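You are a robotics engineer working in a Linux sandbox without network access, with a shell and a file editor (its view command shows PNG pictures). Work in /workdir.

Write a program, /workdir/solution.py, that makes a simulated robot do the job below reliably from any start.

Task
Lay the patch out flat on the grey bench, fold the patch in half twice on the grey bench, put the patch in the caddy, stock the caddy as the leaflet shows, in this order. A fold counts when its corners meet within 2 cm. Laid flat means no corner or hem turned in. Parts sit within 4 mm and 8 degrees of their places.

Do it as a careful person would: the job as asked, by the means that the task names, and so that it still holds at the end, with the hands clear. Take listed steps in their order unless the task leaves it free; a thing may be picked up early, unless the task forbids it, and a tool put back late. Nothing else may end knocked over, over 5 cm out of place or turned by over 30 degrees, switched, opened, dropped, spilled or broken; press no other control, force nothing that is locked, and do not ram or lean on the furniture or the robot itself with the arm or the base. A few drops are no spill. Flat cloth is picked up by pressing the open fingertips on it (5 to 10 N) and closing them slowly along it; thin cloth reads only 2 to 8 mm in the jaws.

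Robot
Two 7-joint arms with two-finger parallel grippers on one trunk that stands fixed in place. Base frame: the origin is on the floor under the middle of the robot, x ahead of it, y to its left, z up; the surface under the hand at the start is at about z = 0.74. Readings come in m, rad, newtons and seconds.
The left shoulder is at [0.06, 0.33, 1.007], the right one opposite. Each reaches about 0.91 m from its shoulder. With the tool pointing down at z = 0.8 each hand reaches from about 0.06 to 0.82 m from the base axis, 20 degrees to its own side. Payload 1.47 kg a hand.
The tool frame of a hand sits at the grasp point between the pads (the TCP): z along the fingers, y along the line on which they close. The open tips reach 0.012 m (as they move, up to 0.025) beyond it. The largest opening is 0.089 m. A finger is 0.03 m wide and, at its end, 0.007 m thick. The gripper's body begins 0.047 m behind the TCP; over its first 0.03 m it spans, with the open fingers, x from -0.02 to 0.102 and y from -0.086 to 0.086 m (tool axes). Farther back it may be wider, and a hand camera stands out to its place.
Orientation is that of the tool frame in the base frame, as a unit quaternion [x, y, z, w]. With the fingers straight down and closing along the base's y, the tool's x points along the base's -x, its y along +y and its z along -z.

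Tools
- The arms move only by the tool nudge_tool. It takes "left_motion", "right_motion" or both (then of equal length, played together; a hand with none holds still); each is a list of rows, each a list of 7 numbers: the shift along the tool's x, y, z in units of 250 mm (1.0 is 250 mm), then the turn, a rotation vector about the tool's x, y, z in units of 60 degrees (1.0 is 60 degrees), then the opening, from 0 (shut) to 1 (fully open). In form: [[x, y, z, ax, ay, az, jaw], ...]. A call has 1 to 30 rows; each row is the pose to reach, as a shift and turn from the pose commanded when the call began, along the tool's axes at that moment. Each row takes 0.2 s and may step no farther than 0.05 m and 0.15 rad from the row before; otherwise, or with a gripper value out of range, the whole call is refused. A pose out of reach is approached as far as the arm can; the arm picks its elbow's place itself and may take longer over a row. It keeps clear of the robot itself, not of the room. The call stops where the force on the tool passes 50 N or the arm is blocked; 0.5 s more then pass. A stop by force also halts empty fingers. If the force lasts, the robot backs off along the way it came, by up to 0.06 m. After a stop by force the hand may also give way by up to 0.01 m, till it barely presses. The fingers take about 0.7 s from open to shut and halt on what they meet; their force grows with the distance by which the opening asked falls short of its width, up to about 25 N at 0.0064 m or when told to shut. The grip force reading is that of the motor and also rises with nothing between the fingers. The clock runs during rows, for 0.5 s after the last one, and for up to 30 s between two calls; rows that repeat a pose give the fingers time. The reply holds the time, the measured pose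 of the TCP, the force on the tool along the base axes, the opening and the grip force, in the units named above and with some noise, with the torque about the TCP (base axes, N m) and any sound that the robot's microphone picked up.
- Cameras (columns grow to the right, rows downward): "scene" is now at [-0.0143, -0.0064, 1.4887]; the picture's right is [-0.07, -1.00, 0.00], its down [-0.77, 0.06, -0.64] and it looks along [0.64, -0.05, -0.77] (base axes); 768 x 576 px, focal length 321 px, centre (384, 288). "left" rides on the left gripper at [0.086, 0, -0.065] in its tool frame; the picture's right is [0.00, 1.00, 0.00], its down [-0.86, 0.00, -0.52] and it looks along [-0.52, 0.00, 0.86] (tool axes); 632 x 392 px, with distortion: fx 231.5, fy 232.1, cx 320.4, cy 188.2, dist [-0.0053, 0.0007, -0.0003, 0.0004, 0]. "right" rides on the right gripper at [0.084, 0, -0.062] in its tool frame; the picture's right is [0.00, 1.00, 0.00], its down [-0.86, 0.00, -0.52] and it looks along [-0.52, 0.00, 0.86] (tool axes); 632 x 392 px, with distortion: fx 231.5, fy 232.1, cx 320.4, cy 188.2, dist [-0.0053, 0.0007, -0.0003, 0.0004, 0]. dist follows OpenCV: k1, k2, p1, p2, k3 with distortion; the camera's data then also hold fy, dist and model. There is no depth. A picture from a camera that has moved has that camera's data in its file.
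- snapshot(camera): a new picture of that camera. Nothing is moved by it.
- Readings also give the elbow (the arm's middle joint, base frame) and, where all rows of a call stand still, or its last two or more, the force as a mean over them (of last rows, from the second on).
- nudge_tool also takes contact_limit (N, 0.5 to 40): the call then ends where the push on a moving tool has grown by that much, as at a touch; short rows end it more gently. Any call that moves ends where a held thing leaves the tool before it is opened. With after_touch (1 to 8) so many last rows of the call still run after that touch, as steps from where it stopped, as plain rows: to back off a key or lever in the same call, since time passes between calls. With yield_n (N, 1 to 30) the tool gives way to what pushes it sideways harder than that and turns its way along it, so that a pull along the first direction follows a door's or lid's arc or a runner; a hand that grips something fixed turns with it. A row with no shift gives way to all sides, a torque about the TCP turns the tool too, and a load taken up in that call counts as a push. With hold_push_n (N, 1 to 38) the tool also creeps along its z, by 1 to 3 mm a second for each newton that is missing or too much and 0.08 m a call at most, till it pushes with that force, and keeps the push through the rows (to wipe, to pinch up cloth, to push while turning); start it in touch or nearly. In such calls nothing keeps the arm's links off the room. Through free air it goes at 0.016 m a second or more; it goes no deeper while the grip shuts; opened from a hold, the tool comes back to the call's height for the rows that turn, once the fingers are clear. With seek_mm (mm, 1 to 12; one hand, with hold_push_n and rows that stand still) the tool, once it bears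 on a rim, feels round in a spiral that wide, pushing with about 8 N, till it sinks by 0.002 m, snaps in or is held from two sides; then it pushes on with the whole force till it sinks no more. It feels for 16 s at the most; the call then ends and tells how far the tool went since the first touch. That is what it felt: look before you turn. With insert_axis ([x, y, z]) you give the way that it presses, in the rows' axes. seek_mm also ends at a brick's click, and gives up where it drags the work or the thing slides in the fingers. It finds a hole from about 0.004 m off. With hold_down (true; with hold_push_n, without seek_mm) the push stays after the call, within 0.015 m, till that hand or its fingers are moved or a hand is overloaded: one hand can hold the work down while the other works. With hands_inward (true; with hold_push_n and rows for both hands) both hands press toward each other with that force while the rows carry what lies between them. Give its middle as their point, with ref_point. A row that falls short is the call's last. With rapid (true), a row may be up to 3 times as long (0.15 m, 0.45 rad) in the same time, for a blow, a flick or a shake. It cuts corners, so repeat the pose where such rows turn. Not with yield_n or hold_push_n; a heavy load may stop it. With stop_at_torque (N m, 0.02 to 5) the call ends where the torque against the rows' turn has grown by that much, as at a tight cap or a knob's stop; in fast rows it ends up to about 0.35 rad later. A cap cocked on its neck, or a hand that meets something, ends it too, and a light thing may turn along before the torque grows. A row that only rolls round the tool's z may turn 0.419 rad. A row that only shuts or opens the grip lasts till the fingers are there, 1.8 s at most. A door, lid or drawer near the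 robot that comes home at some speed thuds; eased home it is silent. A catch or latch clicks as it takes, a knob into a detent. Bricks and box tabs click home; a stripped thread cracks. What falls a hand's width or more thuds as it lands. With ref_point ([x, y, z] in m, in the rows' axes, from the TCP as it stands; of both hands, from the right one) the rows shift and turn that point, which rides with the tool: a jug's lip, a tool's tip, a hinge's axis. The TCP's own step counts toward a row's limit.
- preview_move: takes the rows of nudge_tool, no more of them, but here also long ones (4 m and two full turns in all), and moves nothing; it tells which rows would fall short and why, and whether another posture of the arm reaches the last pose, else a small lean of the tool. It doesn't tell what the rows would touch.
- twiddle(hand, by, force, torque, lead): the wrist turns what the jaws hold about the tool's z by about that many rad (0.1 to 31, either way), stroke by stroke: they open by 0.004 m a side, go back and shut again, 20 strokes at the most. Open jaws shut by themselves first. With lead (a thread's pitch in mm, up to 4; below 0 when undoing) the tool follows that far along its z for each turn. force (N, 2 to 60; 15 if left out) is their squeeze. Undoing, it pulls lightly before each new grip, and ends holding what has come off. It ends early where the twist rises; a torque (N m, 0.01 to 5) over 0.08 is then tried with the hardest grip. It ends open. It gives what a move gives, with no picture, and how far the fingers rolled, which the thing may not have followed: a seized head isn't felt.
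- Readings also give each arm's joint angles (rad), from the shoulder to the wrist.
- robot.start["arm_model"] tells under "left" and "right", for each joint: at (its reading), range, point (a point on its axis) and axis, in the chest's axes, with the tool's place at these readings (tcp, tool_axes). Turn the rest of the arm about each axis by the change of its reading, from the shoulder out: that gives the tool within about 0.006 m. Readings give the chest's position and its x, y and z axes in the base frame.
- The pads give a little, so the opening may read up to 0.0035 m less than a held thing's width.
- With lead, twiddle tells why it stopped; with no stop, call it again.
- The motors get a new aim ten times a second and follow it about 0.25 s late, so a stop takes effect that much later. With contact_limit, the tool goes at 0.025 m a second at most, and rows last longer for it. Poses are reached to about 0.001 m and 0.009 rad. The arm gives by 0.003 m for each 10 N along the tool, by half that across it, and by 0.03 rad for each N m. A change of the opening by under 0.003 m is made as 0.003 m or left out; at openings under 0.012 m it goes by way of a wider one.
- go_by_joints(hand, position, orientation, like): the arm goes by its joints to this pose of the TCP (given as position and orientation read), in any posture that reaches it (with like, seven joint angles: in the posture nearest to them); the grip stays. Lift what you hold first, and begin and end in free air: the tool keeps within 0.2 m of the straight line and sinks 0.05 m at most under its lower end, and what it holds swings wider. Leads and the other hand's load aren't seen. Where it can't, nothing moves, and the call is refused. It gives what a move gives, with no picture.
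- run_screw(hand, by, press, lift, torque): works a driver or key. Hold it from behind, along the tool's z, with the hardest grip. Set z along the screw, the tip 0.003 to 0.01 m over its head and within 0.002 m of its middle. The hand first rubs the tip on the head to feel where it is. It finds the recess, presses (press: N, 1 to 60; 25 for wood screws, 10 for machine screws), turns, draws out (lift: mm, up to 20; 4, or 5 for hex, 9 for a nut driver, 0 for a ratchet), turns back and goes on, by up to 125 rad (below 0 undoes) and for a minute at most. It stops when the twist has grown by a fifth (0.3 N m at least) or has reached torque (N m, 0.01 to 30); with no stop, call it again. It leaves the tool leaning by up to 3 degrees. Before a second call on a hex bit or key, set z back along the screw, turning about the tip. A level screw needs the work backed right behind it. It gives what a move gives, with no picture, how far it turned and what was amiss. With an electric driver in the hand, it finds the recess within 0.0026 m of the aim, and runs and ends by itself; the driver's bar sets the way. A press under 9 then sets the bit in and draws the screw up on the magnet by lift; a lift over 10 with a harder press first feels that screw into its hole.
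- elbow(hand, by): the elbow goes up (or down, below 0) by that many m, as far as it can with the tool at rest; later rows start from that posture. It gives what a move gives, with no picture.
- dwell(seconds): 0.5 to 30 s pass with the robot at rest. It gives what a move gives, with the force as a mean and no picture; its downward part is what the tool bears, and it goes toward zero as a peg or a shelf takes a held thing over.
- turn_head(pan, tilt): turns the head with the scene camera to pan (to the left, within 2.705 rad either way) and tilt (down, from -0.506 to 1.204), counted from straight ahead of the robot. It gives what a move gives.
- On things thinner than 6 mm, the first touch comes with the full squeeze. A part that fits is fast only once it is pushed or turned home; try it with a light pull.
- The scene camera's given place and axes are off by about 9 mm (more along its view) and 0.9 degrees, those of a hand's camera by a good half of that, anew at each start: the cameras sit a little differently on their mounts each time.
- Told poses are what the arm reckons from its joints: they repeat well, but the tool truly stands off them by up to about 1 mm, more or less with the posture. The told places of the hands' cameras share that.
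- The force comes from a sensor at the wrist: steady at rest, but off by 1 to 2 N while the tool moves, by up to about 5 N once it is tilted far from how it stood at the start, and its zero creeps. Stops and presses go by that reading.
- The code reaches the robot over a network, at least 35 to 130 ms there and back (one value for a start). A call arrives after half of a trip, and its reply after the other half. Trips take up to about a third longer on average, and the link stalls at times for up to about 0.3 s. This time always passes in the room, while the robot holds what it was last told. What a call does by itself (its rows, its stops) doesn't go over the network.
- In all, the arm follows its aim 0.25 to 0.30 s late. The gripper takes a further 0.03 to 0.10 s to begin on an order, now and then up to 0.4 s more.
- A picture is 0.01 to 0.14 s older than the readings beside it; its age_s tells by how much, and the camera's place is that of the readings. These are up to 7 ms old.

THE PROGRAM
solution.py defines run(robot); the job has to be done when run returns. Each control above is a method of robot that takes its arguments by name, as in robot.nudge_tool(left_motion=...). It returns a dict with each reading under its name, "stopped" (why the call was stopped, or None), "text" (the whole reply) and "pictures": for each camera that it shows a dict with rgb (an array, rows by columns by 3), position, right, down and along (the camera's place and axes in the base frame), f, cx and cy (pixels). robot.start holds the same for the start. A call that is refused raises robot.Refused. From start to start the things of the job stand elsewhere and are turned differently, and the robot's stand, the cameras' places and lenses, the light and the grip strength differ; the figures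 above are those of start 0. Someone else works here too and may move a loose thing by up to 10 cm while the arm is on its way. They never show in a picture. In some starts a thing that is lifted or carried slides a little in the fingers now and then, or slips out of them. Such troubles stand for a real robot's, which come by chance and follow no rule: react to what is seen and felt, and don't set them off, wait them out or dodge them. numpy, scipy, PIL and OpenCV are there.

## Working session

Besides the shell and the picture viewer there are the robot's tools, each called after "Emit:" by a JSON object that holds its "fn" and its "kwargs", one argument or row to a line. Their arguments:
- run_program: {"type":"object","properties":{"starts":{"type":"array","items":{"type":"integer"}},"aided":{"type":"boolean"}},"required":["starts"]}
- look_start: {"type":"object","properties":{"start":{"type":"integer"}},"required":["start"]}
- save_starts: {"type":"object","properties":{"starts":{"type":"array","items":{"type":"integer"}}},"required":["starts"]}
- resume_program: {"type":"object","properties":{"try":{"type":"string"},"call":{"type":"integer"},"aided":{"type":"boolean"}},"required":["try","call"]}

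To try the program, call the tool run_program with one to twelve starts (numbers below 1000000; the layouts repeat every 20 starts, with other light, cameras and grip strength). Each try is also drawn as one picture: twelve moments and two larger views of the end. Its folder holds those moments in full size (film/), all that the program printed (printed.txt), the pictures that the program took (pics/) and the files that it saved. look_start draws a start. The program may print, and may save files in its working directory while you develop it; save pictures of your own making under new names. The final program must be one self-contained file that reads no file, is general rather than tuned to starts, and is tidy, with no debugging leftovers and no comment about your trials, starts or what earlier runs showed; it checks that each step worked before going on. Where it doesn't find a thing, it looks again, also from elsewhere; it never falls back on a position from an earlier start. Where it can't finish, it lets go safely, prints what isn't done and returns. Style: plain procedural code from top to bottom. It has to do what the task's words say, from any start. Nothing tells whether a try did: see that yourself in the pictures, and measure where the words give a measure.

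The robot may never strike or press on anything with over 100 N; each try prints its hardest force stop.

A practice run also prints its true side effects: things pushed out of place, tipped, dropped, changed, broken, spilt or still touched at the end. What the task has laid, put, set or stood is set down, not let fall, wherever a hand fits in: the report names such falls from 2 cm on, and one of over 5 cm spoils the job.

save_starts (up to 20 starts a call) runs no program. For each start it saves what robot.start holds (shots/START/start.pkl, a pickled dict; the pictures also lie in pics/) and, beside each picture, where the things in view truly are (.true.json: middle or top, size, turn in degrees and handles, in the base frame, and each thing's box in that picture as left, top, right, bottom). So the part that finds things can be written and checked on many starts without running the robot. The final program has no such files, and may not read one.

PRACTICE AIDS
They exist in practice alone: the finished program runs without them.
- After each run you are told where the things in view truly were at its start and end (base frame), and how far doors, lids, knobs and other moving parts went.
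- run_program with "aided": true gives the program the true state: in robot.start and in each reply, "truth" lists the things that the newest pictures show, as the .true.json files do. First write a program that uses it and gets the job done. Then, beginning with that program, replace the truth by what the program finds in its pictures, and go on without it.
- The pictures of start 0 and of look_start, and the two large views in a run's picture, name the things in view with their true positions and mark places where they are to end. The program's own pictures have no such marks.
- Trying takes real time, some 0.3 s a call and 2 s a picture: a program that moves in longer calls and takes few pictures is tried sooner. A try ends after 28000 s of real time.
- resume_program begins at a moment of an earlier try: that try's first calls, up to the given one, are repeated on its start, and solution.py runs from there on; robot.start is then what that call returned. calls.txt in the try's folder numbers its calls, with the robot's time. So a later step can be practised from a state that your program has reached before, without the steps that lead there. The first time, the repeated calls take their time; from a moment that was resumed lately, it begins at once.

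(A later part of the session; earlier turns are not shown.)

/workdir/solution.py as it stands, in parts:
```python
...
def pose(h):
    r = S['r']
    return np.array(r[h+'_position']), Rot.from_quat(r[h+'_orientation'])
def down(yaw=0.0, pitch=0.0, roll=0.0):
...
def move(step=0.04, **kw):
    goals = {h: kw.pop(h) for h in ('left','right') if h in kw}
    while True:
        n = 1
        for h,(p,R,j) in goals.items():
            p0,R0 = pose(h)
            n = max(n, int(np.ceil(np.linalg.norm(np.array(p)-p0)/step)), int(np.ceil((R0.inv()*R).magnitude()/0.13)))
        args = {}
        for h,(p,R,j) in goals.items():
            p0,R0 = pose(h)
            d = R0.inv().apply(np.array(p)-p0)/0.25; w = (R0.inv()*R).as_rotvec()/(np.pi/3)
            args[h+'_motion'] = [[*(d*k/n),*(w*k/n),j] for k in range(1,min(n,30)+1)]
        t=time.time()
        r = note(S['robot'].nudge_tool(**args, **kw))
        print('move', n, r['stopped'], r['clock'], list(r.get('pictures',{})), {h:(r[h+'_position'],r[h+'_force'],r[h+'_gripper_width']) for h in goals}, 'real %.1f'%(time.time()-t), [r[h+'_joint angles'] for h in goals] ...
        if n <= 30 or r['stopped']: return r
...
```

```bash
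cd /workdir; cat > dev/core.py <<'EOF'
import numpy as np
import cv2
from scipy import ndimage, optimize
from scipy.spatial.transform import Rotation

SHOULDER = {"left": np.array([0.06, 0.33]), "right": np.array([0.06, -0.33])}
JAW_MAX = 0.0887
state = {"reading": None, "pose": {}, "bench_z": 0.74}


def unit(degrees):
    return np.array([np.cos(np.radians(degrees)), np.sin(np.radians(degrees))])


def bearing(v):
    return np.degrees(np.arctan2(v[1], v[0]))


def wrap(degrees, period=360.0):
    return (degrees + period / 2) % period - period / 2


def pose(xy, z, heading, jaw, lean=(0.0, 0.0)):
    """A hand's pose: TCP, heading of the camera side, lean of the fingers (degrees), opening (m)."""
    return np.array([xy[0], xy[1], z, heading, lean[0], lean[1], jaw], float)


def rotation(p):
    tip = Rotation.from_rotvec([p[5], -p[4], 0.0], degrees=True)
    return tip * Rotation.from_euler("xz", [180.0, p[3]], degrees=True)


def azimuth(hand, xy):
    return bearing(np.asarray(xy[:2]) - SHOULDER[hand])


def measured(hand):
    """The pose that the hand reads, with the opening that it was last told."""
    reading, told = state["reading"], state["pose"][hand]
    turn = Rotation.from_quat(reading[hand + "_orientation"])
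    z = turn.apply([0, 0, 1.0])
    lean = np.degrees(np.arccos(np.clip(-z[2], -1, 1))) * z[:2] / max(np.hypot(z[0], z[1]), 1e-9)
    x = (Rotation.from_rotvec([-lean[1], lean[0], 0.0], degrees=True) * turn).apply([1.0, 0, 0])
    return np.array([*reading[hand + "_position"], told[3] + wrap(bearing(x) - told[3]), *lean, told[6]])


def changed(p, **new):
    q = p.copy()
    places = {"xy": slice(0, 2), "z": 2, "heading": 3, "lean": slice(4, 6), "jaw": 6}
    for name, value in new.items():
        q[places[name]] = value
    return q


def rows_for(hand, poses):
    here = measured(hand)
    back = rotation(here).inv()
    return [[*(back.apply(p[:3] - here[:3]) / 0.25), *((back * rotation(p)).as_rotvec(degrees=True) / 60),
             float(np.clip(p[6] / JAW_MAX, 0, 1))] for p in poses]


def move(robot, paths, step=0.045, turn=0.135, **options):
    """Takes one hand or both through their lists of poses. True if they got there."""
    paths = {hand: [measured(hand)] + list(path) for hand, path in paths.items()}
    fine = {hand: [] for hand in paths}
    for k in range(1, len(next(iter(paths.values())))):
        count = 1
        for path in paths.values():
            d = path[k] - path[k - 1]
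            angle = np.radians(np.hypot(d[4], d[5]) + abs(d[3]))
            count = max(count, int(np.ceil(max(np.linalg.norm(d[:3]) / step, angle / turn))))
        for hand, path in paths.items():
            fine[hand] += [path[k - 1] + (path[k] - path[k - 1]) * (i + 1) / count for i in range(count)]
    total = len(next(iter(fine.values())))
    for first in range(0, total, 30):
        rows = {hand + "_motion": rows_for(hand, poses[first:first + 30]) for hand, poses in fine.items()}
        state["reading"] = robot.nudge_tool(**rows, **options)
        for hand, poses in fine.items():
            state["pose"][hand] = poses[first:first + 30][-1]
        trace(paths)
        if state["reading"]["stopped"] or "out of reach" in state["reading"]["text"]:
            return False
    return True


def tips_beyond_tcp(jaw):
    return 0.012 + 0.013 * (1 - (jaw / JAW_MAX) ** 2)


def settle_posture(robot, hand, p):
    """Goes by the joints to a pose, with the elbow up and the wrist's turn in mid range."""
    sign = -1 if hand == "left" else 1
    az = azimuth(hand, p)
    like = [sign * np.radians(az), -0.1, 0.0, 1.95, 0.0, 1.3, -sign * np.radians(p[3] - az)]
    state["reading"] = robot.go_by_joints(hand=hand, position=[float(v) for v in p[:3]],
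                                          orientation=[float(v) for v in rotation(p).as_quat()],
                                          like=[float(v) for v in like])
    state["pose"][hand] = changed(p, jaw=state["pose"][hand][6])
    trace([hand])


def project(cam, points):
    d = np.asarray(points, float) - cam["position"]
    depth = np.maximum(d @ cam["along"], 1e-3)
    x, y = d @ cam["right"] / depth, d @ cam["down"] / depth
    if "dist" in cam:
        k1, k2, p1, p2, _ = cam["dist"]
        r2 = np.minimum(x * x + y * y, 4.0)
        gain = 1 + k1 * r2 + k2 * r2 * r2
        x, y = (x * gain + 2 * p1 * x * y + p2 * (r2 + 2 * x * x), y * gain + 2 * p2 * x * y + p1 * (r2 + 2 * y * y))
    return np.stack([cam["cx"] + cam["f"] * x, cam["cy"] + cam.get("fy", cam["f"]) * y], -1)


def plan_view(cam, origin, shape, pitch, z, image=None):
    """The picture as seen on the level plane z: rows run along the base's x, columns along its y."""
    x, y = np.meshgrid(origin[0] + pitch * np.arange(shape[0]), origin[1] + pitch * np.arange(shape[1]), indexing="ij")
    uv = project(cam, np.stack([x, y, np.full(x.shape, z)], -1)).astype(np.float32)
    return cv2.remap(cam["rgb"] if image is None else image, uv[..., 0], uv[..., 1], cv2.INTER_LINEAR)


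def snapshot(robot, camera):
    reply = robot.snapshot(camera=camera)
    state["truth"] = reply.get("truth")
    return reply["pictures"][camera]
EOF
cat > dev/dbg.py <<'EOF'

import time, pickle, os
_T0=time.time()
def log(*a):
    with open('log.txt','a') as f: print(*a,file=f)
def trace(hands):
    r=state['reading']
    extra=[l for l in r['text'].split('\n') if not l.startswith(('left_','right_','chest','head','clock')) and 'joints allow' not in l]
    log('%6.1f (%5.0f)'%(r['clock'],time.time()-_T0), r['stopped'] or '', *[f"{h[0]} {np.round(measured(h)[:3],4).tolist()} {np.round(measured(h)[3:6]).tolist()} F{r[h+'_force']} w{r[h+'_gripper_width']} g{r[h+'_grip_force']} q{np.round(r[h+'_joint angles'],1).tolist()}" for h in hands], *extra)
def truth(name='patch'):
    for t in state.get('truth') or []:
        if t['name']==name: return t
_N=[0]
def keep(label,cam):
    t=truth()
    _N[0]+=1
    log('PIC',_N[0],label,t and (t['own_corners'],t['lies_open'],t['top_z']))
    pickle.dump({'cam':cam,'truth':state.get('truth'),'label':label},open('k%03d_%s.pkl'%(_N[0],label),'wb'))
def begin(robot):
    state['reading']=robot.start
    state['truth']=robot.start.get('truth')
    for h in ('left','right'):
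        r=robot.start
        sign = -1 if h == "left" else 1
        q=r[h+'_joint angles']
        state['pose'][h]=pose(r[h+'_position'],0,azimuth(h,r[h+'_position'])-sign*np.degrees(q[6]), 0.0 if r[h+'_grip_force']>10 else r[h+'_gripper_width'])
        state['pose'][h]=measured(h)
EOF
cat > dev/exp1.py <<'EOF'

def cloth_mask(rgb):
    f=cv2.GaussianBlur(rgb,(0,0),0.8).astype(float)+4
    l=np.log(f)
    a=l[...,1]-l[...,0]; b=l[...,1]-l[...,2]
    grey=(np.abs(a)<0.3)&(np.abs(b)<0.3)&(f[...,1]>70)
    a0,b0=np.median(a[grey]),np.median(b[grey])
    m=(a-a0>0.05)&(b-b0>0.14)&(f[...,1]>22)
    m=ndimage.binary_opening(m,iterations=2)
    lab,n=ndimage.label(m)
    if n==0: return m
    return ndimage.binary_fill_holes(lab==1+np.argmax(np.bincount(lab.ravel())[1:]))

def top_look(robot,xy,label,h=0.40):
    move(robot,{'left':[pose([xy[0]-0.07,xy[1]],0.74+h-0.1,0,JAW_MAX,(25,0))]})
    cam=snapshot(robot,'left'); keep(label,cam)
    o=np.array(xy)-0.35
    m=plan_view(cam,o,(700,700),0.001,0.742,cloth_mask(cam['rgb']).astype(np.uint8)*255)>127
    return o+0.001*np.argwhere(m)

def lean_for(hand,xy):
    d=np.array(xy)-SHOULDER[hand]; r=np.linalg.norm(d)
    return d/r*np.clip((r-0.69)/0.0040,0,40)

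def pinch(robot,hand,xy,closing,w=0.04,prefer=0):
    az=azimuth(hand,xy)
    heading=az+prefer+wrap(closing+90-az-prefer,180)
    lean=lean_for(hand,xy)
    p=pose(xy,0.74+tips_beyond_tcp(w)+0.015,heading,w,lean)
    p[:2]-=lean/57.3*0.023
    move(robot,{hand:[changed(p,z=0.90),p]})
    p=measured(hand)
    move(robot,{hand:[p,p]+[changed(p,jaw=w*(1-k/6)) for k in range(1,7)]+[changed(p,jaw=0)]*2},hold_push_n=7)
    keep('pinch',snapshot(robot,hand))

def let_go(robot,hand):
    p=measured(hand)
    move(robot,{hand:[changed(p,jaw=0.03)]*3+[changed(p,jaw=0.03,z=p[2]+0.04),changed(p,jaw=0.03,z=p[2]+0.12)]})

def run(robot):
    begin(robot)
    b=truth('grey bench')['top']; x0=b[0]-0.355; cy=b[1]
    c=np.array(truth()['centre'][:2])
    settle_posture(robot,'right',pose([0.35,-0.35],1.08,0,JAW_MAX))
    settle_posture(robot,'left',pose([0.40,0.25],1.08,0,JAW_MAX))
    pts=top_look(robot,c,'heap')
    c=pts.mean(0); far=pts[np.argmax(np.linalg.norm(pts-c,axis=1))]
    u=(far-c)/np.linalg.norm(far-c)
    pinch(robot,'left',far-0.02*u,bearing(u)+90)
    p=measured('left')
    A=np.array([x0+0.06,cy+0.24]); d=unit(25)
    move(robot,{'left':[changed(p,z=1.0),changed(p,z=1.22,xy=A)]})
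    keep('hang',snapshot(robot,'scene'))
    low=min(k[2] for k in truth()['own_corners']); L=1.22-low-0.025
    p=measured('left')
    move(robot,{'left':[changed(p,z=0.765+L,xy=A-0.03*d),changed(p,z=0.765+L*0.5,xy=A+d*L*0.65),changed(p,z=0.775,xy=A+d*(L+0.04))]},step=0.035)
    let_go(robot,'left')
    pts=top_look(robot,A+d*0.2,'strip')
    tip=pts[np.argmin(pts@d)]
    near=pts[np.linalg.norm(pts-tip,axis=1)<0.05].mean(0); u=(tip-near)/np.linalg.norm(tip-near)
    move(robot,{'left':[pose([0.40,0.55],1.08,0,JAW_MAX)]})
    pinch(robot,'right',tip-0.02*u,bearing(u)+90)
    p=measured('right')
    H=np.array([x0+0.25,cy+0.22])
    move(robot,{'right':[changed(p,z=1.0),changed(p,z=1.23,xy=H,lean=lean_for('right',H)*1.3+unit(45)*15)]})
    keep('hang2',snapshot(robot,'scene'))
    move(robot,{'left':[pose([H[0]-0.05,H[1]+0.30],1.0,-100,JAW_MAX,unit(-100)*75)]})
    keep('hang2',snapshot(robot,'left'))
    p=measured('right')
    for k in (45,90,135):
        move(robot,{'right':[changed(p,heading=p[3]-k*np.sign(p[3]-45))]})
        keep('hang2',snapshot(robot,'left'))
    move(robot,{'left':[pose([0.40,0.55],1.08,0,JAW_MAX)]})
    p=measured('right')
    E=np.array([x0+0.02,cy+0.18]); d=unit(30); L=0.40
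    move(robot,{'right':[changed(p,z=0.765+L,xy=E+d*0.36,lean=unit(50)*40),changed(p,z=0.765+L*0.45,xy=E+d*0.14,lean=unit(50)*10),changed(p,z=0.775,xy=E,lean=(0,0))]},step=0.035)
    let_go(robot,'right')
    move(robot,{'right':[pose([0.35,-0.2],1.05,0,JAW_MAX)]})
    pts=top_look(robot,E+d*0.2,'kite')
EOF
cat dev/core.py dev/dbg.py dev/exp1.py > solution.py
```

```text
(no output)
```

Emit:
{"fn": "run_program", "kwargs": {
  "starts": [0,1,2,5,6,7,8,11],
  "aided": true
}}

```text
start 0: the program ran to its end; ended at 78 s after 33 calls; force stops 0; side effects: none; picture: runs/005_start0/film.png
truly, at the start (base frame, m): patch middle [0.494, 0.177, 0.756], its own corners [[0.485, 0.185, 0.741], [0.413, 0.145, 0.766], [0.468, 0.237, 0.756], [0.613, 0.271, 0.742]], 25% lying open; grey bench top [0.675, -0.05, 0.74], turned -90.0 degrees; caddy top [0.493, -0.38, 0.746], turned -90.0 degrees; eyelet tin middle [0.5, -0.199, 0.76], turned 160.0 degrees; needle case middle [0.546, 0.004, 0.771], turned 176.0 degrees; twine spool middle [0.394, -0.042, 0.768], turned -51.0 degrees; beeswax block middle [0.393, 0.045, 0.761], turned 118.0 degrees; pole splint middle [0.388, -0.172, 0.773], turned -68.0 degrees; seam sealer bottle middle [0.526, -0.126, 0.775], turned -56.0 degrees; patch tape roll middle [0.643, -0.086, 0.755], turned -87.0 degrees; caddy middle [0.525, -0.38, 0.762], turned -90.0 degrees
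truly, at the end (base frame, m): patch middle [0.545, 0.177, 0.762], its own corners [[0.571, 0.217, 0.741], [0.642, 0.161, 0.741], [0.587, 0.211, 0.743], [0.462, 0.194, 0.742]], 19% lying open; grey bench top [0.675, -0.05, 0.74], turned -90.0 degrees; caddy top [0.493, -0.38, 0.746], turned -90.0 degrees; eyelet tin middle [0.5, -0.199, 0.76], turned 160.0 degrees; needle case middle [0.546, 0.004, 0.771], turned 176.0 degrees; twine spool middle [0.394, -0.042, 0.768], turned -51.0 degrees; beeswax block middle [0.393, 0.045, 0.761], turned 118.0 degrees; pole splint middle [0.388, -0.172, 0.773], turned -68.0 degrees; seam sealer bottle middle [0.526, -0.126, 0.775], turned -56.0 degrees; patch tape roll middle [0.643, -0.086, 0.755], turned -87.0 degrees; caddy middle [0.525, -0.38, 0.762], turned -90.0 degrees

start 1: the program ran to its end; ended at 81 s after 33 calls; force stops 0; side effects: none; picture: runs/005_start1/film.png
truly, at the start (base frame, m): patch middle [0.472, 0.204, 0.758], its own corners [[0.459, 0.22, 0.741], [0.395, 0.153, 0.761], [0.431, 0.243, 0.76], [0.558, 0.289, 0.741]], 24% lying open; grey bench top [0.625, -0.1, 0.74], turned -90.0 degrees; caddy top [0.443, -0.43, 0.746], turned -90.0 degrees; eyelet tin middle [0.288, -0.298, 0.76], turned -111.0 degrees; needle case middle [0.478, -0.045, 0.771], turned 81.0 degrees; twine spool middle [0.316, -0.188, 0.768], turned 140.0 degrees; beeswax block middle [0.519, -0.195, 0.761], turned -178.0 degrees; pole splint middle [0.464, -0.13, 0.773], turned -53.0 degrees; seam sealer bottle middle [0.651, -0.198, 0.775], turned -32.0 degrees; patch tape roll middle [0.427, -0.191, 0.755], turned -143.0 degrees; caddy middle [0.475, -0.43, 0.762], turned -90.0 degrees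; leaflet middle [0.804, -0.177, 0.873], turned -85.0 degrees
truly, at the end (base frame, m): patch middle [0.533, 0.22, 0.752], its own corners [[0.475, 0.277, 0.745], [0.379, 0.076, 0.741], [0.551, 0.252, 0.741], [0.697, 0.313, 0.741]], 38% lying open; grey bench top [0.625, -0.1, 0.74], turned -90.0 degrees; caddy top [0.443, -0.43, 0.746], turned -90.0 degrees; eyelet tin middle [0.288, -0.298, 0.76], turned -111.0 degrees; needle case middle [0.478, -0.045, 0.771], turned 81.0 degrees; twine spool middle [0.316, -0.188, 0.768], turned 140.0 degrees; beeswax block middle [0.519, -0.195, 0.761], turned -178.0 degrees; pole splint middle [0.464, -0.13, 0.773], turned -53.0 degrees; seam sealer bottle middle [0.651, -0.198, 0.775], turned -32.0 degrees; patch tape roll middle [0.427, -0.191, 0.755], turned -143.0 degrees; caddy middle [0.475, -0.43, 0.762], turned -90.0 degrees

start 2: the program ran to its end; ended at 89 s after 33 calls; force stops 0; side effects: none; picture: runs/005_start2/film.png
truly, at the start (base frame, m): patch middle [0.409, 0.188, 0.759], its own corners [[0.412, 0.188, 0.741], [0.367, 0.093, 0.781], [0.359, 0.221, 0.793], [0.435, 0.34, 0.741]], 24% lying open; grey bench top [0.625, -0.15, 0.74], turned -90.0 degrees; caddy top [0.443, -0.48, 0.746], turned -90.0 degrees; eyelet tin middle [0.328, -0.207, 0.76], turned -159.0 degrees; needle case middle [0.495, -0.084, 0.771], turned -53.0 degrees; twine spool middle [0.558, -0.226, 0.768], turned -32.0 degrees; beeswax block middle [0.48, -0.22, 0.761], turned 9.0 degrees; pole splint middle [0.462, -0.304, 0.773], turned -68.0 degrees; seam sealer bottle middle [0.567, -0.276, 0.775], turned -97.0 degrees; patch tape roll middle [0.65, -0.252, 0.755], turned -7.0 degrees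; caddy middle [0.475, -0.48, 0.762], turned -90.0 degrees; leaflet middle [0.807, -0.241, 0.873], turned -85.0 degrees
truly, at the end (base frame, m): patch middle [0.557, 0.16, 0.752], its own corners [[0.499, 0.137, 0.743], [0.406, 0.007, 0.741], [0.539, 0.087, 0.746], [0.73, 0.289, 0.75]], 39% lying open; grey bench top [0.625, -0.15, 0.74], turned -90.0 degrees; caddy top [0.443, -0.48, 0.746], turned -90.0 degrees; eyelet tin middle [0.328, -0.207, 0.76], turned -159.0 degrees; needle case middle [0.495, -0.084, 0.771], turned -53.0 degrees; twine spool middle [0.558, -0.226, 0.768], turned -32.0 degrees; beeswax block middle [0.48, -0.22, 0.761], turned 9.0 degrees; pole splint middle [0.462, -0.304, 0.773], turned -68.0 degrees; seam sealer bottle middle [0.567, -0.276, 0.775], turned -97.0 degrees; patch tape roll middle [0.65, -0.252, 0.755], turned -7.0 degrees; caddy middle [0.475, -0.48, 0.762], turned -90.0 degrees

start 5: the program ran to its end; ended at 81 s after 33 calls; force stops 0; side effects: none; picture: runs/005_start5/film.png
truly, at the start (base frame, m): patch middle [0.474, 0.249, 0.758], its own corners [[0.485, 0.244, 0.741], [0.433, 0.161, 0.766], [0.427, 0.28, 0.783], [0.509, 0.396, 0.741]], 24% lying open; grey bench top [0.575, -0.05, 0.74], turned -90.0 degrees; caddy top [0.393, -0.38, 0.746], turned -90.0 degrees; eyelet tin middle [0.485, -0.13, 0.76], turned -136.0 degrees; needle case middle [0.415, -0.004, 0.771], turned -67.0 degrees; twine spool middle [0.328, -0.158, 0.768], turned -150.0 degrees; beeswax block middle [0.412, -0.133, 0.761], turned 103.0 degrees; pole splint middle [0.433, -0.189, 0.773], turned -63.0 degrees; seam sealer bottle middle [0.323, -0.024, 0.775], turned 53.0 degrees; patch tape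 roll middle [0.485, -0.016, 0.755], turned 147.0 degrees; caddy middle [0.425, -0.38, 0.762], turned -90.0 degrees; leaflet middle [0.747, -0.183, 0.873], turned -95.0 degrees
truly, at the end (base frame, m): patch middle [0.5, 0.301, 0.746], its own corners [[0.441, 0.239, 0.744], [0.29, 0.267, 0.741], [0.452, 0.223, 0.741], [0.668, 0.404, 0.76]], 50% lying open; grey bench top [0.575, -0.05, 0.74], turned -90.0 degrees; caddy top [0.393, -0.38, 0.746], turned -90.0 degrees; eyelet tin middle [0.485, -0.13, 0.76], turned -136.0 degrees; needle case middle [0.415, -0.004, 0.771], turned -67.0 degrees; twine spool middle [0.328, -0.158, 0.768], turned -150.0 degrees; beeswax block middle [0.412, -0.133, 0.761], turned 103.0 degrees; pole splint middle [0.433, -0.189, 0.773], turned -63.0 degrees; seam sealer bottle middle [0.323, -0.024, 0.775], turned 53.0 degrees; patch tape roll middle [0.485, -0.016, 0.755], turned 147.0 degrees; caddy middle [0.425, -0.38, 0.762], turned -90.0 degrees

start 6: the program ran to its end; ended at 70 s after 33 calls; force stops 0; side effects: none; picture: runs/005_start6/film.png
truly, at the start (base frame, m): patch middle [0.402, 0.377, 0.758], its own corners [[0.411, 0.371, 0.741], [0.358, 0.282, 0.761], [0.35, 0.399, 0.791], [0.475, 0.485, 0.741]], 24% lying open; grey bench top [0.575, 0.05, 0.74], turned -90.0 degrees; caddy top [0.393, -0.28, 0.746], turned -90.0 degrees; eyelet tin middle [0.24, -0.136, 0.76], turned 0.0 degrees; needle case middle [0.37, -0.034, 0.771], turned 168.0 degrees; twine spool middle [0.42, -0.054, 0.768], turned -62.0 degrees; beeswax block middle [0.535, -0.014, 0.761], turned -37.0 degrees; pole splint middle [0.313, -0.109, 0.773], turned -93.0 degrees; seam sealer bottle middle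 [0.26, -0.08, 0.775], turned 42.0 degrees; patch tape roll middle [0.352, 0.079, 0.755], turned 28.0 degrees; caddy middle [0.425, -0.28, 0.762], turned -90.0 degrees; leaflet middle [0.796, -0.137, 0.873], turned -84.0 degrees
truly, at the end (base frame, m): patch middle [0.481, 0.378, 0.751], its own corners [[0.4, 0.385, 0.741], [0.284, 0.305, 0.741], [0.507, 0.401, 0.741], [0.661, 0.455, 0.75]], 43% lying open; grey bench top [0.575, 0.05, 0.74], turned -90.0 degrees; caddy top [0.393, -0.28, 0.746], turned -90.0 degrees; eyelet tin middle [0.24, -0.136, 0.76], turned 0.0 degrees; needle case middle [0.37, -0.034, 0.771], turned 168.0 degrees; twine spool middle [0.42, -0.054, 0.768], turned -62.0 degrees; beeswax block middle [0.535, -0.014, 0.761], turned -37.0 degrees; pole splint middle [0.313, -0.109, 0.773], turned -93.0 degrees; seam sealer bottle middle [0.26, -0.08, 0.775], turned 42.0 degrees; patch tape roll middle [0.352, 0.079, 0.755], turned 28.0 degrees; caddy middle [0.425, -0.28, 0.762], turned -90.0 degrees

start 7: the program ran to its end; ended at 83 s after 33 calls; force stops 0; side effects: none; picture: runs/005_start7/film.png
truly, at the start (base frame, m): patch middle [0.401, 0.213, 0.762], its own corners [[0.393, 0.223, 0.741], [0.321, 0.15, 0.772], [0.363, 0.206, 0.804], [0.527, 0.302, 0.742]], 23% lying open; grey bench top [0.575, -0.05, 0.74], turned -90.0 degrees; caddy top [0.393, -0.38, 0.746], turned -90.0 degrees; eyelet tin middle [0.521, -0.182, 0.76], turned 57.0 degrees; needle case middle [0.413, -0.069, 0.771], turned -149.0 degrees; twine spool middle [0.338, -0.131, 0.768], turned 158.0 degrees; beeswax block middle [0.289, 0.02, 0.761], turned 22.0 degrees; pole splint middle [0.343, -0.209, 0.773], turned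 -75.0 degrees; seam sealer bottle middle [0.46, -0.141, 0.775], turned 117.0 degrees; patch tape roll middle [0.49, -0.049, 0.755], turned -45.0 degrees; caddy middle [0.425, -0.38, 0.762], turned -90.0 degrees; leaflet middle [0.778, -0.34, 0.873], turned -86.0 degrees
truly, at the end (base frame, m): patch middle [0.519, 0.237, 0.756], its own corners [[0.582, 0.253, 0.741], [0.623, 0.244, 0.741], [0.525, 0.208, 0.745], [0.507, 0.245, 0.741]], 22% lying open; grey bench top [0.575, -0.05, 0.74], turned -90.0 degrees; caddy top [0.393, -0.38, 0.746], turned -90.0 degrees; eyelet tin middle [0.521, -0.182, 0.76], turned 57.0 degrees; needle case middle [0.413, -0.069, 0.771], turned -149.0 degrees; twine spool middle [0.338, -0.131, 0.768], turned 158.0 degrees; beeswax block middle [0.289, 0.02, 0.761], turned 22.0 degrees; pole splint middle [0.343, -0.209, 0.773], turned -75.0 degrees; seam sealer bottle middle [0.46, -0.141, 0.775], turned 117.0 degrees; patch tape roll middle [0.49, -0.049, 0.755], turned -45.0 degrees; caddy middle [0.425, -0.38, 0.762], turned -90.0 degrees

start 8: the program ran to its end; ended at 78 s after 33 calls; force stops 0; side effects: none; picture: runs/005_start8/film.png
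truly, at the start (base frame, m): patch middle [0.41, 0.213, 0.758], its own corners [[0.388, 0.216, 0.741], [0.347, 0.084, 0.741], [0.38, 0.277, 0.783], [0.48, 0.344, 0.741]], 30% lying open; grey bench top [0.575, -0.05, 0.74], turned -90.0 degrees; caddy top [0.393, -0.38, 0.746], turned -90.0 degrees; eyelet tin middle [0.56, -0.081, 0.76], turned -17.0 degrees; needle case middle [0.266, -0.204, 0.771], turned 158.0 degrees; twine spool middle [0.422, -0.143, 0.768], turned -52.0 degrees; beeswax block middle [0.478, -0.006, 0.761], turned -132.0 degrees; pole splint middle [0.337, -0.2, 0.773], turned -57.0 degrees; seam sealer bottle middle [0.378, -0.069, 0.775], turned -5.0 degrees; patch tape roll middle [0.552, -0.162, 0.755], turned 150.0 degrees; caddy middle [0.425, -0.38, 0.762], turned -90.0 degrees; leaflet middle [0.738, -0.305, 0.873], turned -85.0 degrees
truly, at the end (base frame, m): patch middle [0.41, 0.216, 0.756], its own corners [[0.389, 0.216, 0.741], [0.343, 0.081, 0.741], [0.386, 0.285, 0.776], [0.48, 0.354, 0.741]], 31% lying open; grey bench top [0.575, -0.05, 0.74], turned -90.0 degrees; caddy top [0.393, -0.38, 0.746], turned -90.0 degrees; eyelet tin middle [0.56, -0.081, 0.76], turned -17.0 degrees; needle case middle [0.266, -0.204, 0.771], turned 158.0 degrees; twine spool middle [0.422, -0.143, 0.768], turned -52.0 degrees; beeswax block middle [0.478, -0.006, 0.761], turned -132.0 degrees; pole splint middle [0.337, -0.2, 0.773], turned -57.0 degrees; seam sealer bottle middle [0.378, -0.069, 0.775], turned -5.0 degrees; patch tape roll middle [0.552, -0.162, 0.755], turned 150.0 degrees; caddy middle [0.425, -0.38, 0.762], turned -90.0 degrees

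start 11: the program ran to its end; ended at 89 s after 33 calls; force stops 0; side effects: none; picture: runs/005_start11/film.png
truly, at the start (base frame, m): patch middle [0.444, 0.194, 0.76], its own corners [[0.441, 0.196, 0.741], [0.364, 0.146, 0.755], [0.396, 0.167, 0.787], [0.564, 0.295, 0.741]], 24% lying open; grey bench top [0.575, -0.15, 0.74], turned -90.0 degrees; caddy top [0.393, -0.48, 0.746], turned -90.0 degrees; eyelet tin middle [0.277, -0.131, 0.76], turned 49.0 degrees; needle case middle [0.423, -0.077, 0.771], turned 100.0 degrees; twine spool middle [0.448, -0.17, 0.768], turned 146.0 degrees; beeswax block middle [0.414, -0.227, 0.761], turned 179.0 degrees; pole splint middle [0.356, -0.301, 0.773], turned -98.0 degrees; seam sealer bottle middle [0.54, -0.203, 0.775], turned 168.0 degrees; patch tape roll middle [0.436, -0.296, 0.755], turned 93.0 degrees; leaflet middle [0.728, -0.293, 0.873], turned -101.0 degrees; caddy middle [0.425, -0.48, 0.762], turned -90.0 degrees
truly, at the end (base frame, m): patch middle [0.307, 0.096, 0.752], its own corners [[0.391, 0.055, 0.746], [0.248, 0.009, 0.77], [0.381, 0.219, 0.741], [0.415, 0.142, 0.741]], 29% lying open; grey bench top [0.575, -0.15, 0.74], turned -90.0 degrees; caddy top [0.393, -0.48, 0.746], turned -90.0 degrees; eyelet tin middle [0.277, -0.131, 0.76], turned 49.0 degrees; needle case middle [0.423, -0.077, 0.771], turned 100.0 degrees; twine spool middle [0.448, -0.17, 0.768], turned 146.0 degrees; beeswax block middle [0.414, -0.227, 0.761], turned 179.0 degrees; pole splint middle [0.356, -0.301, 0.773], turned -98.0 degrees; seam sealer bottle middle [0.54, -0.203, 0.775], turned 168.0 degrees; patch tape roll middle [0.436, -0.296, 0.755], turned 93.0 degrees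; caddy middle [0.425, -0.48, 0.762], turned -90.0 degrees; leaflet middle [0.728, -0.293, 0.873], turned -101.0 degrees
```

```bash
cd /workdir; ls runs/005_start0; find runs/005_start0 -name log.txt | xargs cat | cut -c1-330
```

```text
calls.txt
film
film.png
k001_heap.pkl
k002_pinch.pkl
k003_hang.pkl
k004_strip.pkl
k005_pinch.pkl
k006_hang2.pkl
k007_hang2.pkl
k008_hang2.pkl
k009_hang2.pkl
k010_hang2.pkl
k011_kite.pkl
log.txt
pics
printed.txt
solution.py
   3.4 (    5)  r [0.3496, -0.3497, 1.0803] [0.0, 0.0, 0.0] F[0.7, 0.3, -0.1] w0.0887 g0.1 q[-0.1, -0.6, -0.0, 2.3, 0.0, 1.5, -0.1]
   7.2 (   11)  l [0.3998, 0.2498, 1.0797] [0.0, 0.0, 0.0] F[-0.1, -0.1, 0.2] w0.0887 g0.0 q[0.2, -0.4, 0.0, 2.1, 0.0, 1.4, 0.2]
   8.7 (   14)  l [0.4237, 0.177, 1.04] [0.0, 25.0, 0.0] F[0.1, -0.4, 0.5] w0.0887 g0.0 q[0.2, -0.6, 0.2, 2.5, -0.1, 0.8, 0.5]
PIC 1 heap ([[0.485, 0.185, 0.741], [0.413, 0.145, 0.766], [0.468, 0.237, 0.756], [0.613, 0.271, 0.742]], 0.25, 0.792)
  11.8 (   24)  l [0.6017, 0.2544, 0.7777] [37.0, -0.0, -0.0] F[0.1, -0.2, 0.5] w0.0405 g0.1 q[0.1, 0.5, 0.1, 1.9, -0.0, 0.7, 0.8]
  20.5 (  133)  l [0.6025, 0.254, 0.7662] [37.0, -0.0, -0.0] F[0.6, -0.2, 6.1] w0.0 g19.9 q[0.1, 0.5, 0.1, 1.9, -0.0, 0.7, 0.8]
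PIC 2 pinch ([[0.49, 0.172, 0.741], [0.413, 0.146, 0.766], [0.467, 0.238, 0.751], [0.61, 0.281, 0.741]], 0.25, 0.79)
  23.9 (  148)  l [0.3784, 0.1881, 1.215] [37.0, -0.0, -0.0] F[-0.1, -0.3, -0.2] w0.0 g20.0 q[0.2, -0.3, 0.2, 1.6, 0.1, 1.8, 1.0]
PIC 3 hang ([[0.49, 0.171, 0.741], [0.413, 0.146, 0.766], [0.467, 0.238, 0.751], [0.609, 0.285, 0.741]], 0.25, 0.79)
  28.7 (  160)  l [0.7792, 0.3773, 0.8339] [37.0, 0.0, -0.0] F[-0.3, -0.2, -0.4] w0.0 g20.1 q[-0.1, 1.3, -0.0, 0.4, 0.0, 1.5, 0.6] left hand out of reach, approached as far as the arm can: row 20 (row 20: the arm is stretched; short by 0.014 m and 0.0 rad)
  30.5 (  163)  l [0.7776, 0.3772, 0.847] [37.0, 0.0, -0.0] F[0.0, -0.1, -0.4] w0.0299 g0.1 q[-0.1, 1.2, 0.0, 0.4, 0.0, 1.5, 0.6] left hand out of reach, approached as far as the arm can: row 4 (row 4: the arm is stretched; short by 0.026 m and 0.0 rad)
  33.3 (  169)  l [0.4912, 0.2736, 1.0405] [-0.0, 25.0, -0.0] F[0.0, -0.5, 0.3] w0.0887 g0.1 q[0.0, -0.5, 0.1, 2.4, -0.0, 0.7, 0.1]
PIC 4 strip ([[0.49, 0.171, 0.741], [0.413, 0.146, 0.766], [0.467, 0.238, 0.751], [0.609, 0.285, 0.741]], 0.25, 0.79)
  35.7 (  174)  l [0.3985, 0.5499, 1.0805] [0.0, -0.0, -0.0] F[0.1, -0.2, 0.0] w0.0887 g0.0 q[-0.2, -0.3, -0.4, 2.0, -0.1, 1.4, -0.5]
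  39.5 (  188)  r [0.4325, 0.121, 0.7752] [40.0, 0.0, -0.0] F[0.6, 0.5, -0.2] w0.0405 g0.0 q[0.5, 0.7, 0.4, 1.7, -0.4, 0.8, 0.4]
  48.1 (  300)  r [0.4347, 0.1223, 0.7679] [40.0, 0.0, 0.0] F[-0.2, -1.3, 7.5] w0.0061 g4.1 q[0.5, 0.7, 0.4, 1.7, -0.4, 0.8, 0.4]
PIC 5 pinch ([[0.49, 0.17, 0.741], [0.426, 0.134, 0.742], [0.468, 0.239, 0.748], [0.609, 0.285, 0.741]], 0.24, 0.791)
  51.2 (  333)  r [0.529, 0.1562, 1.1549] [40.0, 11.0, 11.0] F[0.2, 0.3, -0.2] w0.0031 g24.6 q[0.7, 0.8, 0.4, 0.3, -0.3, 1.7, 0.2] right hand out of reach, approached as far as the arm can: row 11 (row 11: the arm is stretched; short by 0.005 m and 0.0 rad)
PIC 6 hang2 ([[0.508, 0.133, 0.852], [0.524, 0.176, 1.133], [0.55, 0.103, 0.916], [0.628, 0.17, 0.754]], 0.14, 1.154)
  56.6 (  393)  l [0.5197, 0.4704, 0.9998] [-100.0, -13.0, -74.0] F[-0.1, -0.8, -1.3] w0.0887 g0.1 q[-0.6, 0.8, -0.2, 1.2, 0.9, 2.2, -2.4]
PIC 7 hang2 ([[0.505, 0.133, 0.853], [0.524, 0.176, 1.134], [0.515, 0.11, 0.915], [0.606, 0.135, 0.753]], 0.13, 1.154)
  58.5 (  416)  r [0.5294, 0.1563, 1.1549] [85.0, 11.0, 11.0] F[-0.3, 0.1, -0.1] w0.0031 g24.7 q[0.7, 0.8, 0.4, 0.5, -0.3, 1.7, -0.6]
PIC 8 hang2 ([[0.57, 0.12, 0.856], [0.514, 0.166, 1.132], [0.595, 0.134, 0.914], [0.569, 0.236, 0.75]], 0.13, 1.151)
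  60.5 (  432)  r [0.5283, 0.1566, 1.1553] [131.0, 11.0, 11.0] F[0.0, 0.3, -0.3] w0.0031 g25.0 q[0.7, 0.8, 0.5, 0.4, -0.4, 1.7, -1.4]
PIC 9 hang2 ([[0.6, 0.168, 0.86], [0.514, 0.151, 1.128], [0.599, 0.19, 0.914], [0.512, 0.225, 0.743]], 0.12, 1.146)
  62.4 (  447)  r [0.5296, 0.1556, 1.1553] [175.0, 11.0, 11.0] F[-0.1, -0.3, 0.5] w0.0031 g24.8 q[0.7, 0.8, 0.5, 0.4, -0.5, 1.7, -2.2]
PIC 10 hang2 ([[0.566, 0.224, 0.863], [0.528, 0.139, 1.128], [0.557, 0.222, 0.908], [0.464, 0.189, 0.741]], 0.12, 1.141)
  67.6 (  482)  l [0.4, 0.5501, 1.0799] [0.0, -0.0, 0.0] F[0.1, -0.1, -0.3] w0.0887 g0.1 q[-0.2, -0.3, -0.3, 2.0, -0.1, 1.4, -0.5]
  68.7 (  490)  r [0.5303, 0.1574, 1.1547] [175.0, 11.0, 11.0] F[0.0, -0.1, 0.2] w0.0031 g25.0 q[0.7, 0.8, 0.5, 0.4, -0.4, 1.7, -2.2] right hand out of reach, approached as far as the arm can: row 1 (row 1: the arm is stretched; short by 0.031 m and 0.07 rad)
  70.4 (  502)  r [0.5291, 0.1572, 1.157] [175.0, 11.0, 11.0] F[0.2, 0.0, 0.3] w0.0299 g0.0 q[0.7, 0.8, 0.5, 0.4, -0.4, 1.7, -2.2] right hand out of reach, approached as far as the arm can: row 4 (row 4: the arm is stretched; short by 0.038 m and 0.0 rad)
  76.0 (  511)  r [0.3513, -0.2009, 1.0502] [0.0, 0.0, -0.0] F[0.5, 0.6, 0.4] w0.0884 g0.1 q[-0.1, -0.6, 0.4, 2.3, 0.2, 1.4, 0.2]
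  78.3 (  515)  l [0.4424, 0.2289, 1.0405] [0.0, 25.0, -0.0] F[0.0, -0.3, 0.3] w0.0887 g0.0 q[0.0, -0.6, 0.3, 2.5, 0.1, 0.8, 0.2]
PIC 11 kite ([[0.571, 0.217, 0.741], [0.642, 0.161, 0.741], [0.587, 0.211, 0.743], [0.462, 0.194, 0.742]], 0.19, 0.82)
```

```bash
cd /workdir; cat > dev/km.py <<'EOF'
import sys,glob,pickle,re,numpy as np,cv2,os
sys.path.insert(0,'/workdir/dev')
from core import project
# usage: km.py out cols scale [crop=l,t,r,b] files...
out,cols,sc=sys.argv[1],int(sys.argv[2]),float(sys.argv[3]); fs=sys.argv[4:]
crop=(0,0,632,392)
if fs[0].startswith('crop='): crop=tuple(map(int,fs[0][5:].split(',')));fs=fs[1:]
w,h=int((crop[2]-crop[0])*sc),int((crop[3]-crop[1])*sc)
W=np.zeros((((len(fs)+cols-1)//cols)*h,cols*w,3),np.uint8)
for i,f in enumerate(fs):
    d=pickle.load(open(f,'rb'));cam=d['cam'];im=cam['rgb'].copy()
    off=np.array([68,40]) if im.shape[0]==576 else np.array([0,0])
    im=im[off[1]:off[1]+392,off[0]:off[0]+632][crop[1]:crop[3],crop[0]:crop[2]]
    im=cv2.resize(im,(w,h),interpolation=cv2.INTER_CUBIC if sc>1 else cv2.INTER_AREA)
    txt=re.search(r'start(\d+)',f).group(1)+' '+os.path.basename(f)[1:-4]
    for t in d['truth'] or []:
        if t['name']=='patch':
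            txt+=' %.2f'%t['lies_open']
            for k,uv in enumerate((project(cam,t['own_corners'])-off-crop[:2])*sc):
                if np.abs(uv).max()<5000:
                    cv2.circle(im,tuple(int(v) for v in uv),2,(255,0,0),-1);cv2.putText(im,str(k),(int(uv[0])+3,int(uv[1])-3),0,0.4,(255,255,0),1)
    cv2.putText(im,txt,(3,12),0,0.45,(0,0,0),3);cv2.putText(im,txt,(3,12),0,0.45,(255,255,0),1)
    W[(i//cols)*h:(i//cols+1)*h,(i%cols)*w:(i%cols+1)*w]=im
cv2.imwrite(out,W[...,::-1])
EOF
for s in 0 1 2 5 6 7 8 11; do echo == $s; grep -B1 'pinch' runs/005_start$s/log.txt | grep -v PIC | grep -v '^--' | cut -c1-130; tail -2 runs/005_start$s/log.txt | head -1 | cut -c1-20; done
python3 dev/km.py /tmp/a.png 5 0.8 crop=80,0,560,300 $(for s in 0 1 2 5 6 7 8 11; do ls runs/005_start$s/k0{01,02,04,05,11}*; done)
```

```text
== 0
  20.5 (  133)  l [0.6025, 0.254, 0.7662] [37.0, -0.0, -0.0] F[0.6, -0.2, 6.1] w0.0 g19.9 q[0.1, 0.5, 0.1, 1.9, -0.0, 0.7, 0.8]
  48.1 (  300)  r [0.4347, 0.1223, 0.7679] [40.0, 0.0, 0.0] F[-0.2, -1.3, 7.5] w0.0061 g4.1 q[0.5, 0.7, 0.4, 1.7, -0.4, 0.8, 0.4]
  78.3 (  515)  l [0
== 1
  22.0 (  133)  l [0.5629, 0.2843, 0.7668] [42.0, 1.0, -0.0] F[-1.0, -0.3, 8.2] w0.0028 g26.9 q[0.0, 0.4, 0.1, 2.1, -0.0, 0.6, 0.8
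  47.5 (  330)  r [0.4032, 0.0927, 0.7662] [33.0, 0.0, 0.0] F[-1.7, -1.2, 7.5] w0.0 g17.2 q[0.5, 0.6, 0.5, 1.9, -0.4, 0.7, 0.6]
  81.2 (  407)  l [0
== 2
  26.6 (  171)  l [0.4307, 0.3155, 0.7664] [84.0, 0.0, 0.0] F[-0.7, -0.3, 8.3] w0.0067 g3.0 q[-0.3, 0.1, 0.3, 2.6, -0.1, 0.4, 1.6]
  52.9 (  342)  r [0.4289, 0.0249, 0.7658] [44.0, 0.0, 0.0] F[-1.1, -1.4, 8.5] w0.0 g16.0 q[0.4, 0.5, 0.4, 2.1, -0.3, 0.6, 0.2]
  88.6 (  423)  l [0
== 5
  17.2 (   98)  l [0.507, 0.371, 0.7661] [76.0, 0.0, -0.0] F[-0.1, -0.3, 6.9] w0.0011 g22.0 q[-0.1, 0.3, 0.0, 2.3, -0.0, 0.5, 1.2]
  50.7 (  336)  r [0.3226, 0.2752, 0.7659] [14.0, 0.0, 0.0] F[-0.7, -0.6, 7.6] w0.0 g1.6 q[0.8, 1.0, 0.6, 1.3, -0.6, 1.0, 1.2]
  80.5 (  405)  l [0
== 6
  17.1 (   65)  l [0.466, 0.4928, 0.7662] [61.0, 0.0, 0.0] F[-1.6, 0.5, 7.6] w0.0033 g27.6 q[-0.1, 0.3, -0.2, 2.4, 0.1, 0.5, 0.6]
  41.9 (  265)  r [0.3122, 0.3142, 0.7664] [13.0, -0.0, 1.0] F[-0.5, -0.2, 7.2] w0.0 g17.2 q[0.9, 1.1, 0.6, 1.0, -0.6, 1.1, 1.2]
  70.0 (  332)  l [0
== 7
  20.6 (  104)  l [0.5108, 0.2897, 0.7658] [35.0, 0.0, 0.0] F[-1.0, 0.2, 6.4] w0.0 g23.0 q[0.0, 0.3, 0.1, 2.3, -0.0, 0.5, 0.7]
  51.0 (  254)  r [0.3306, 0.152, 0.7672] [27.0, 0.0, 0.0] F[0.5, -1.7, 6.6] w0.0083 g10.8 q[0.6, 0.6, 0.6, 1.9, -0.5, 0.7, 0.9]
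  82.8 (  457)  l [0
== 8
  21.4 (   93)  l [0.471, 0.3335, 0.766] [64.0, 0.0, -0.0] F[-0.4, -0.4, 7.0] w0.0 g22.1 q[-0.1, 0.2, 0.1, 2.5, -0.0, 0.5, 1.1]
  47.6 (  181)  r [0.3621, 0.1156, 0.766] [47.0, -0.0, 0.0] F[-0.2, -1.3, 7.0] w0.0 g23.3 q[0.5, 0.6, 0.5, 1.9, -0.4, 0.7, 0.4]
  77.8 (  258)  l [0
== 11
  20.5 (   92)  l [0.5437, 0.2841, 0.7659] [43.0, 1.0, 0.0] F[-0.5, -0.5, 6.6] w0.0 g22.4 q[0.0, 0.4, 0.1, 2.2, -0.1, 0.6, 0.9]
  50.5 (  252)  r [0.3874, 0.156, 0.7703] [22.0, 0.0, 0.0] F[-0.2, -0.7, 7.3] w0.0068 g4.3 q[0.5, 0.7, 0.5, 1.7, -0.5, 0.8, 0.9]
  88.8 (  518)  l [0
```

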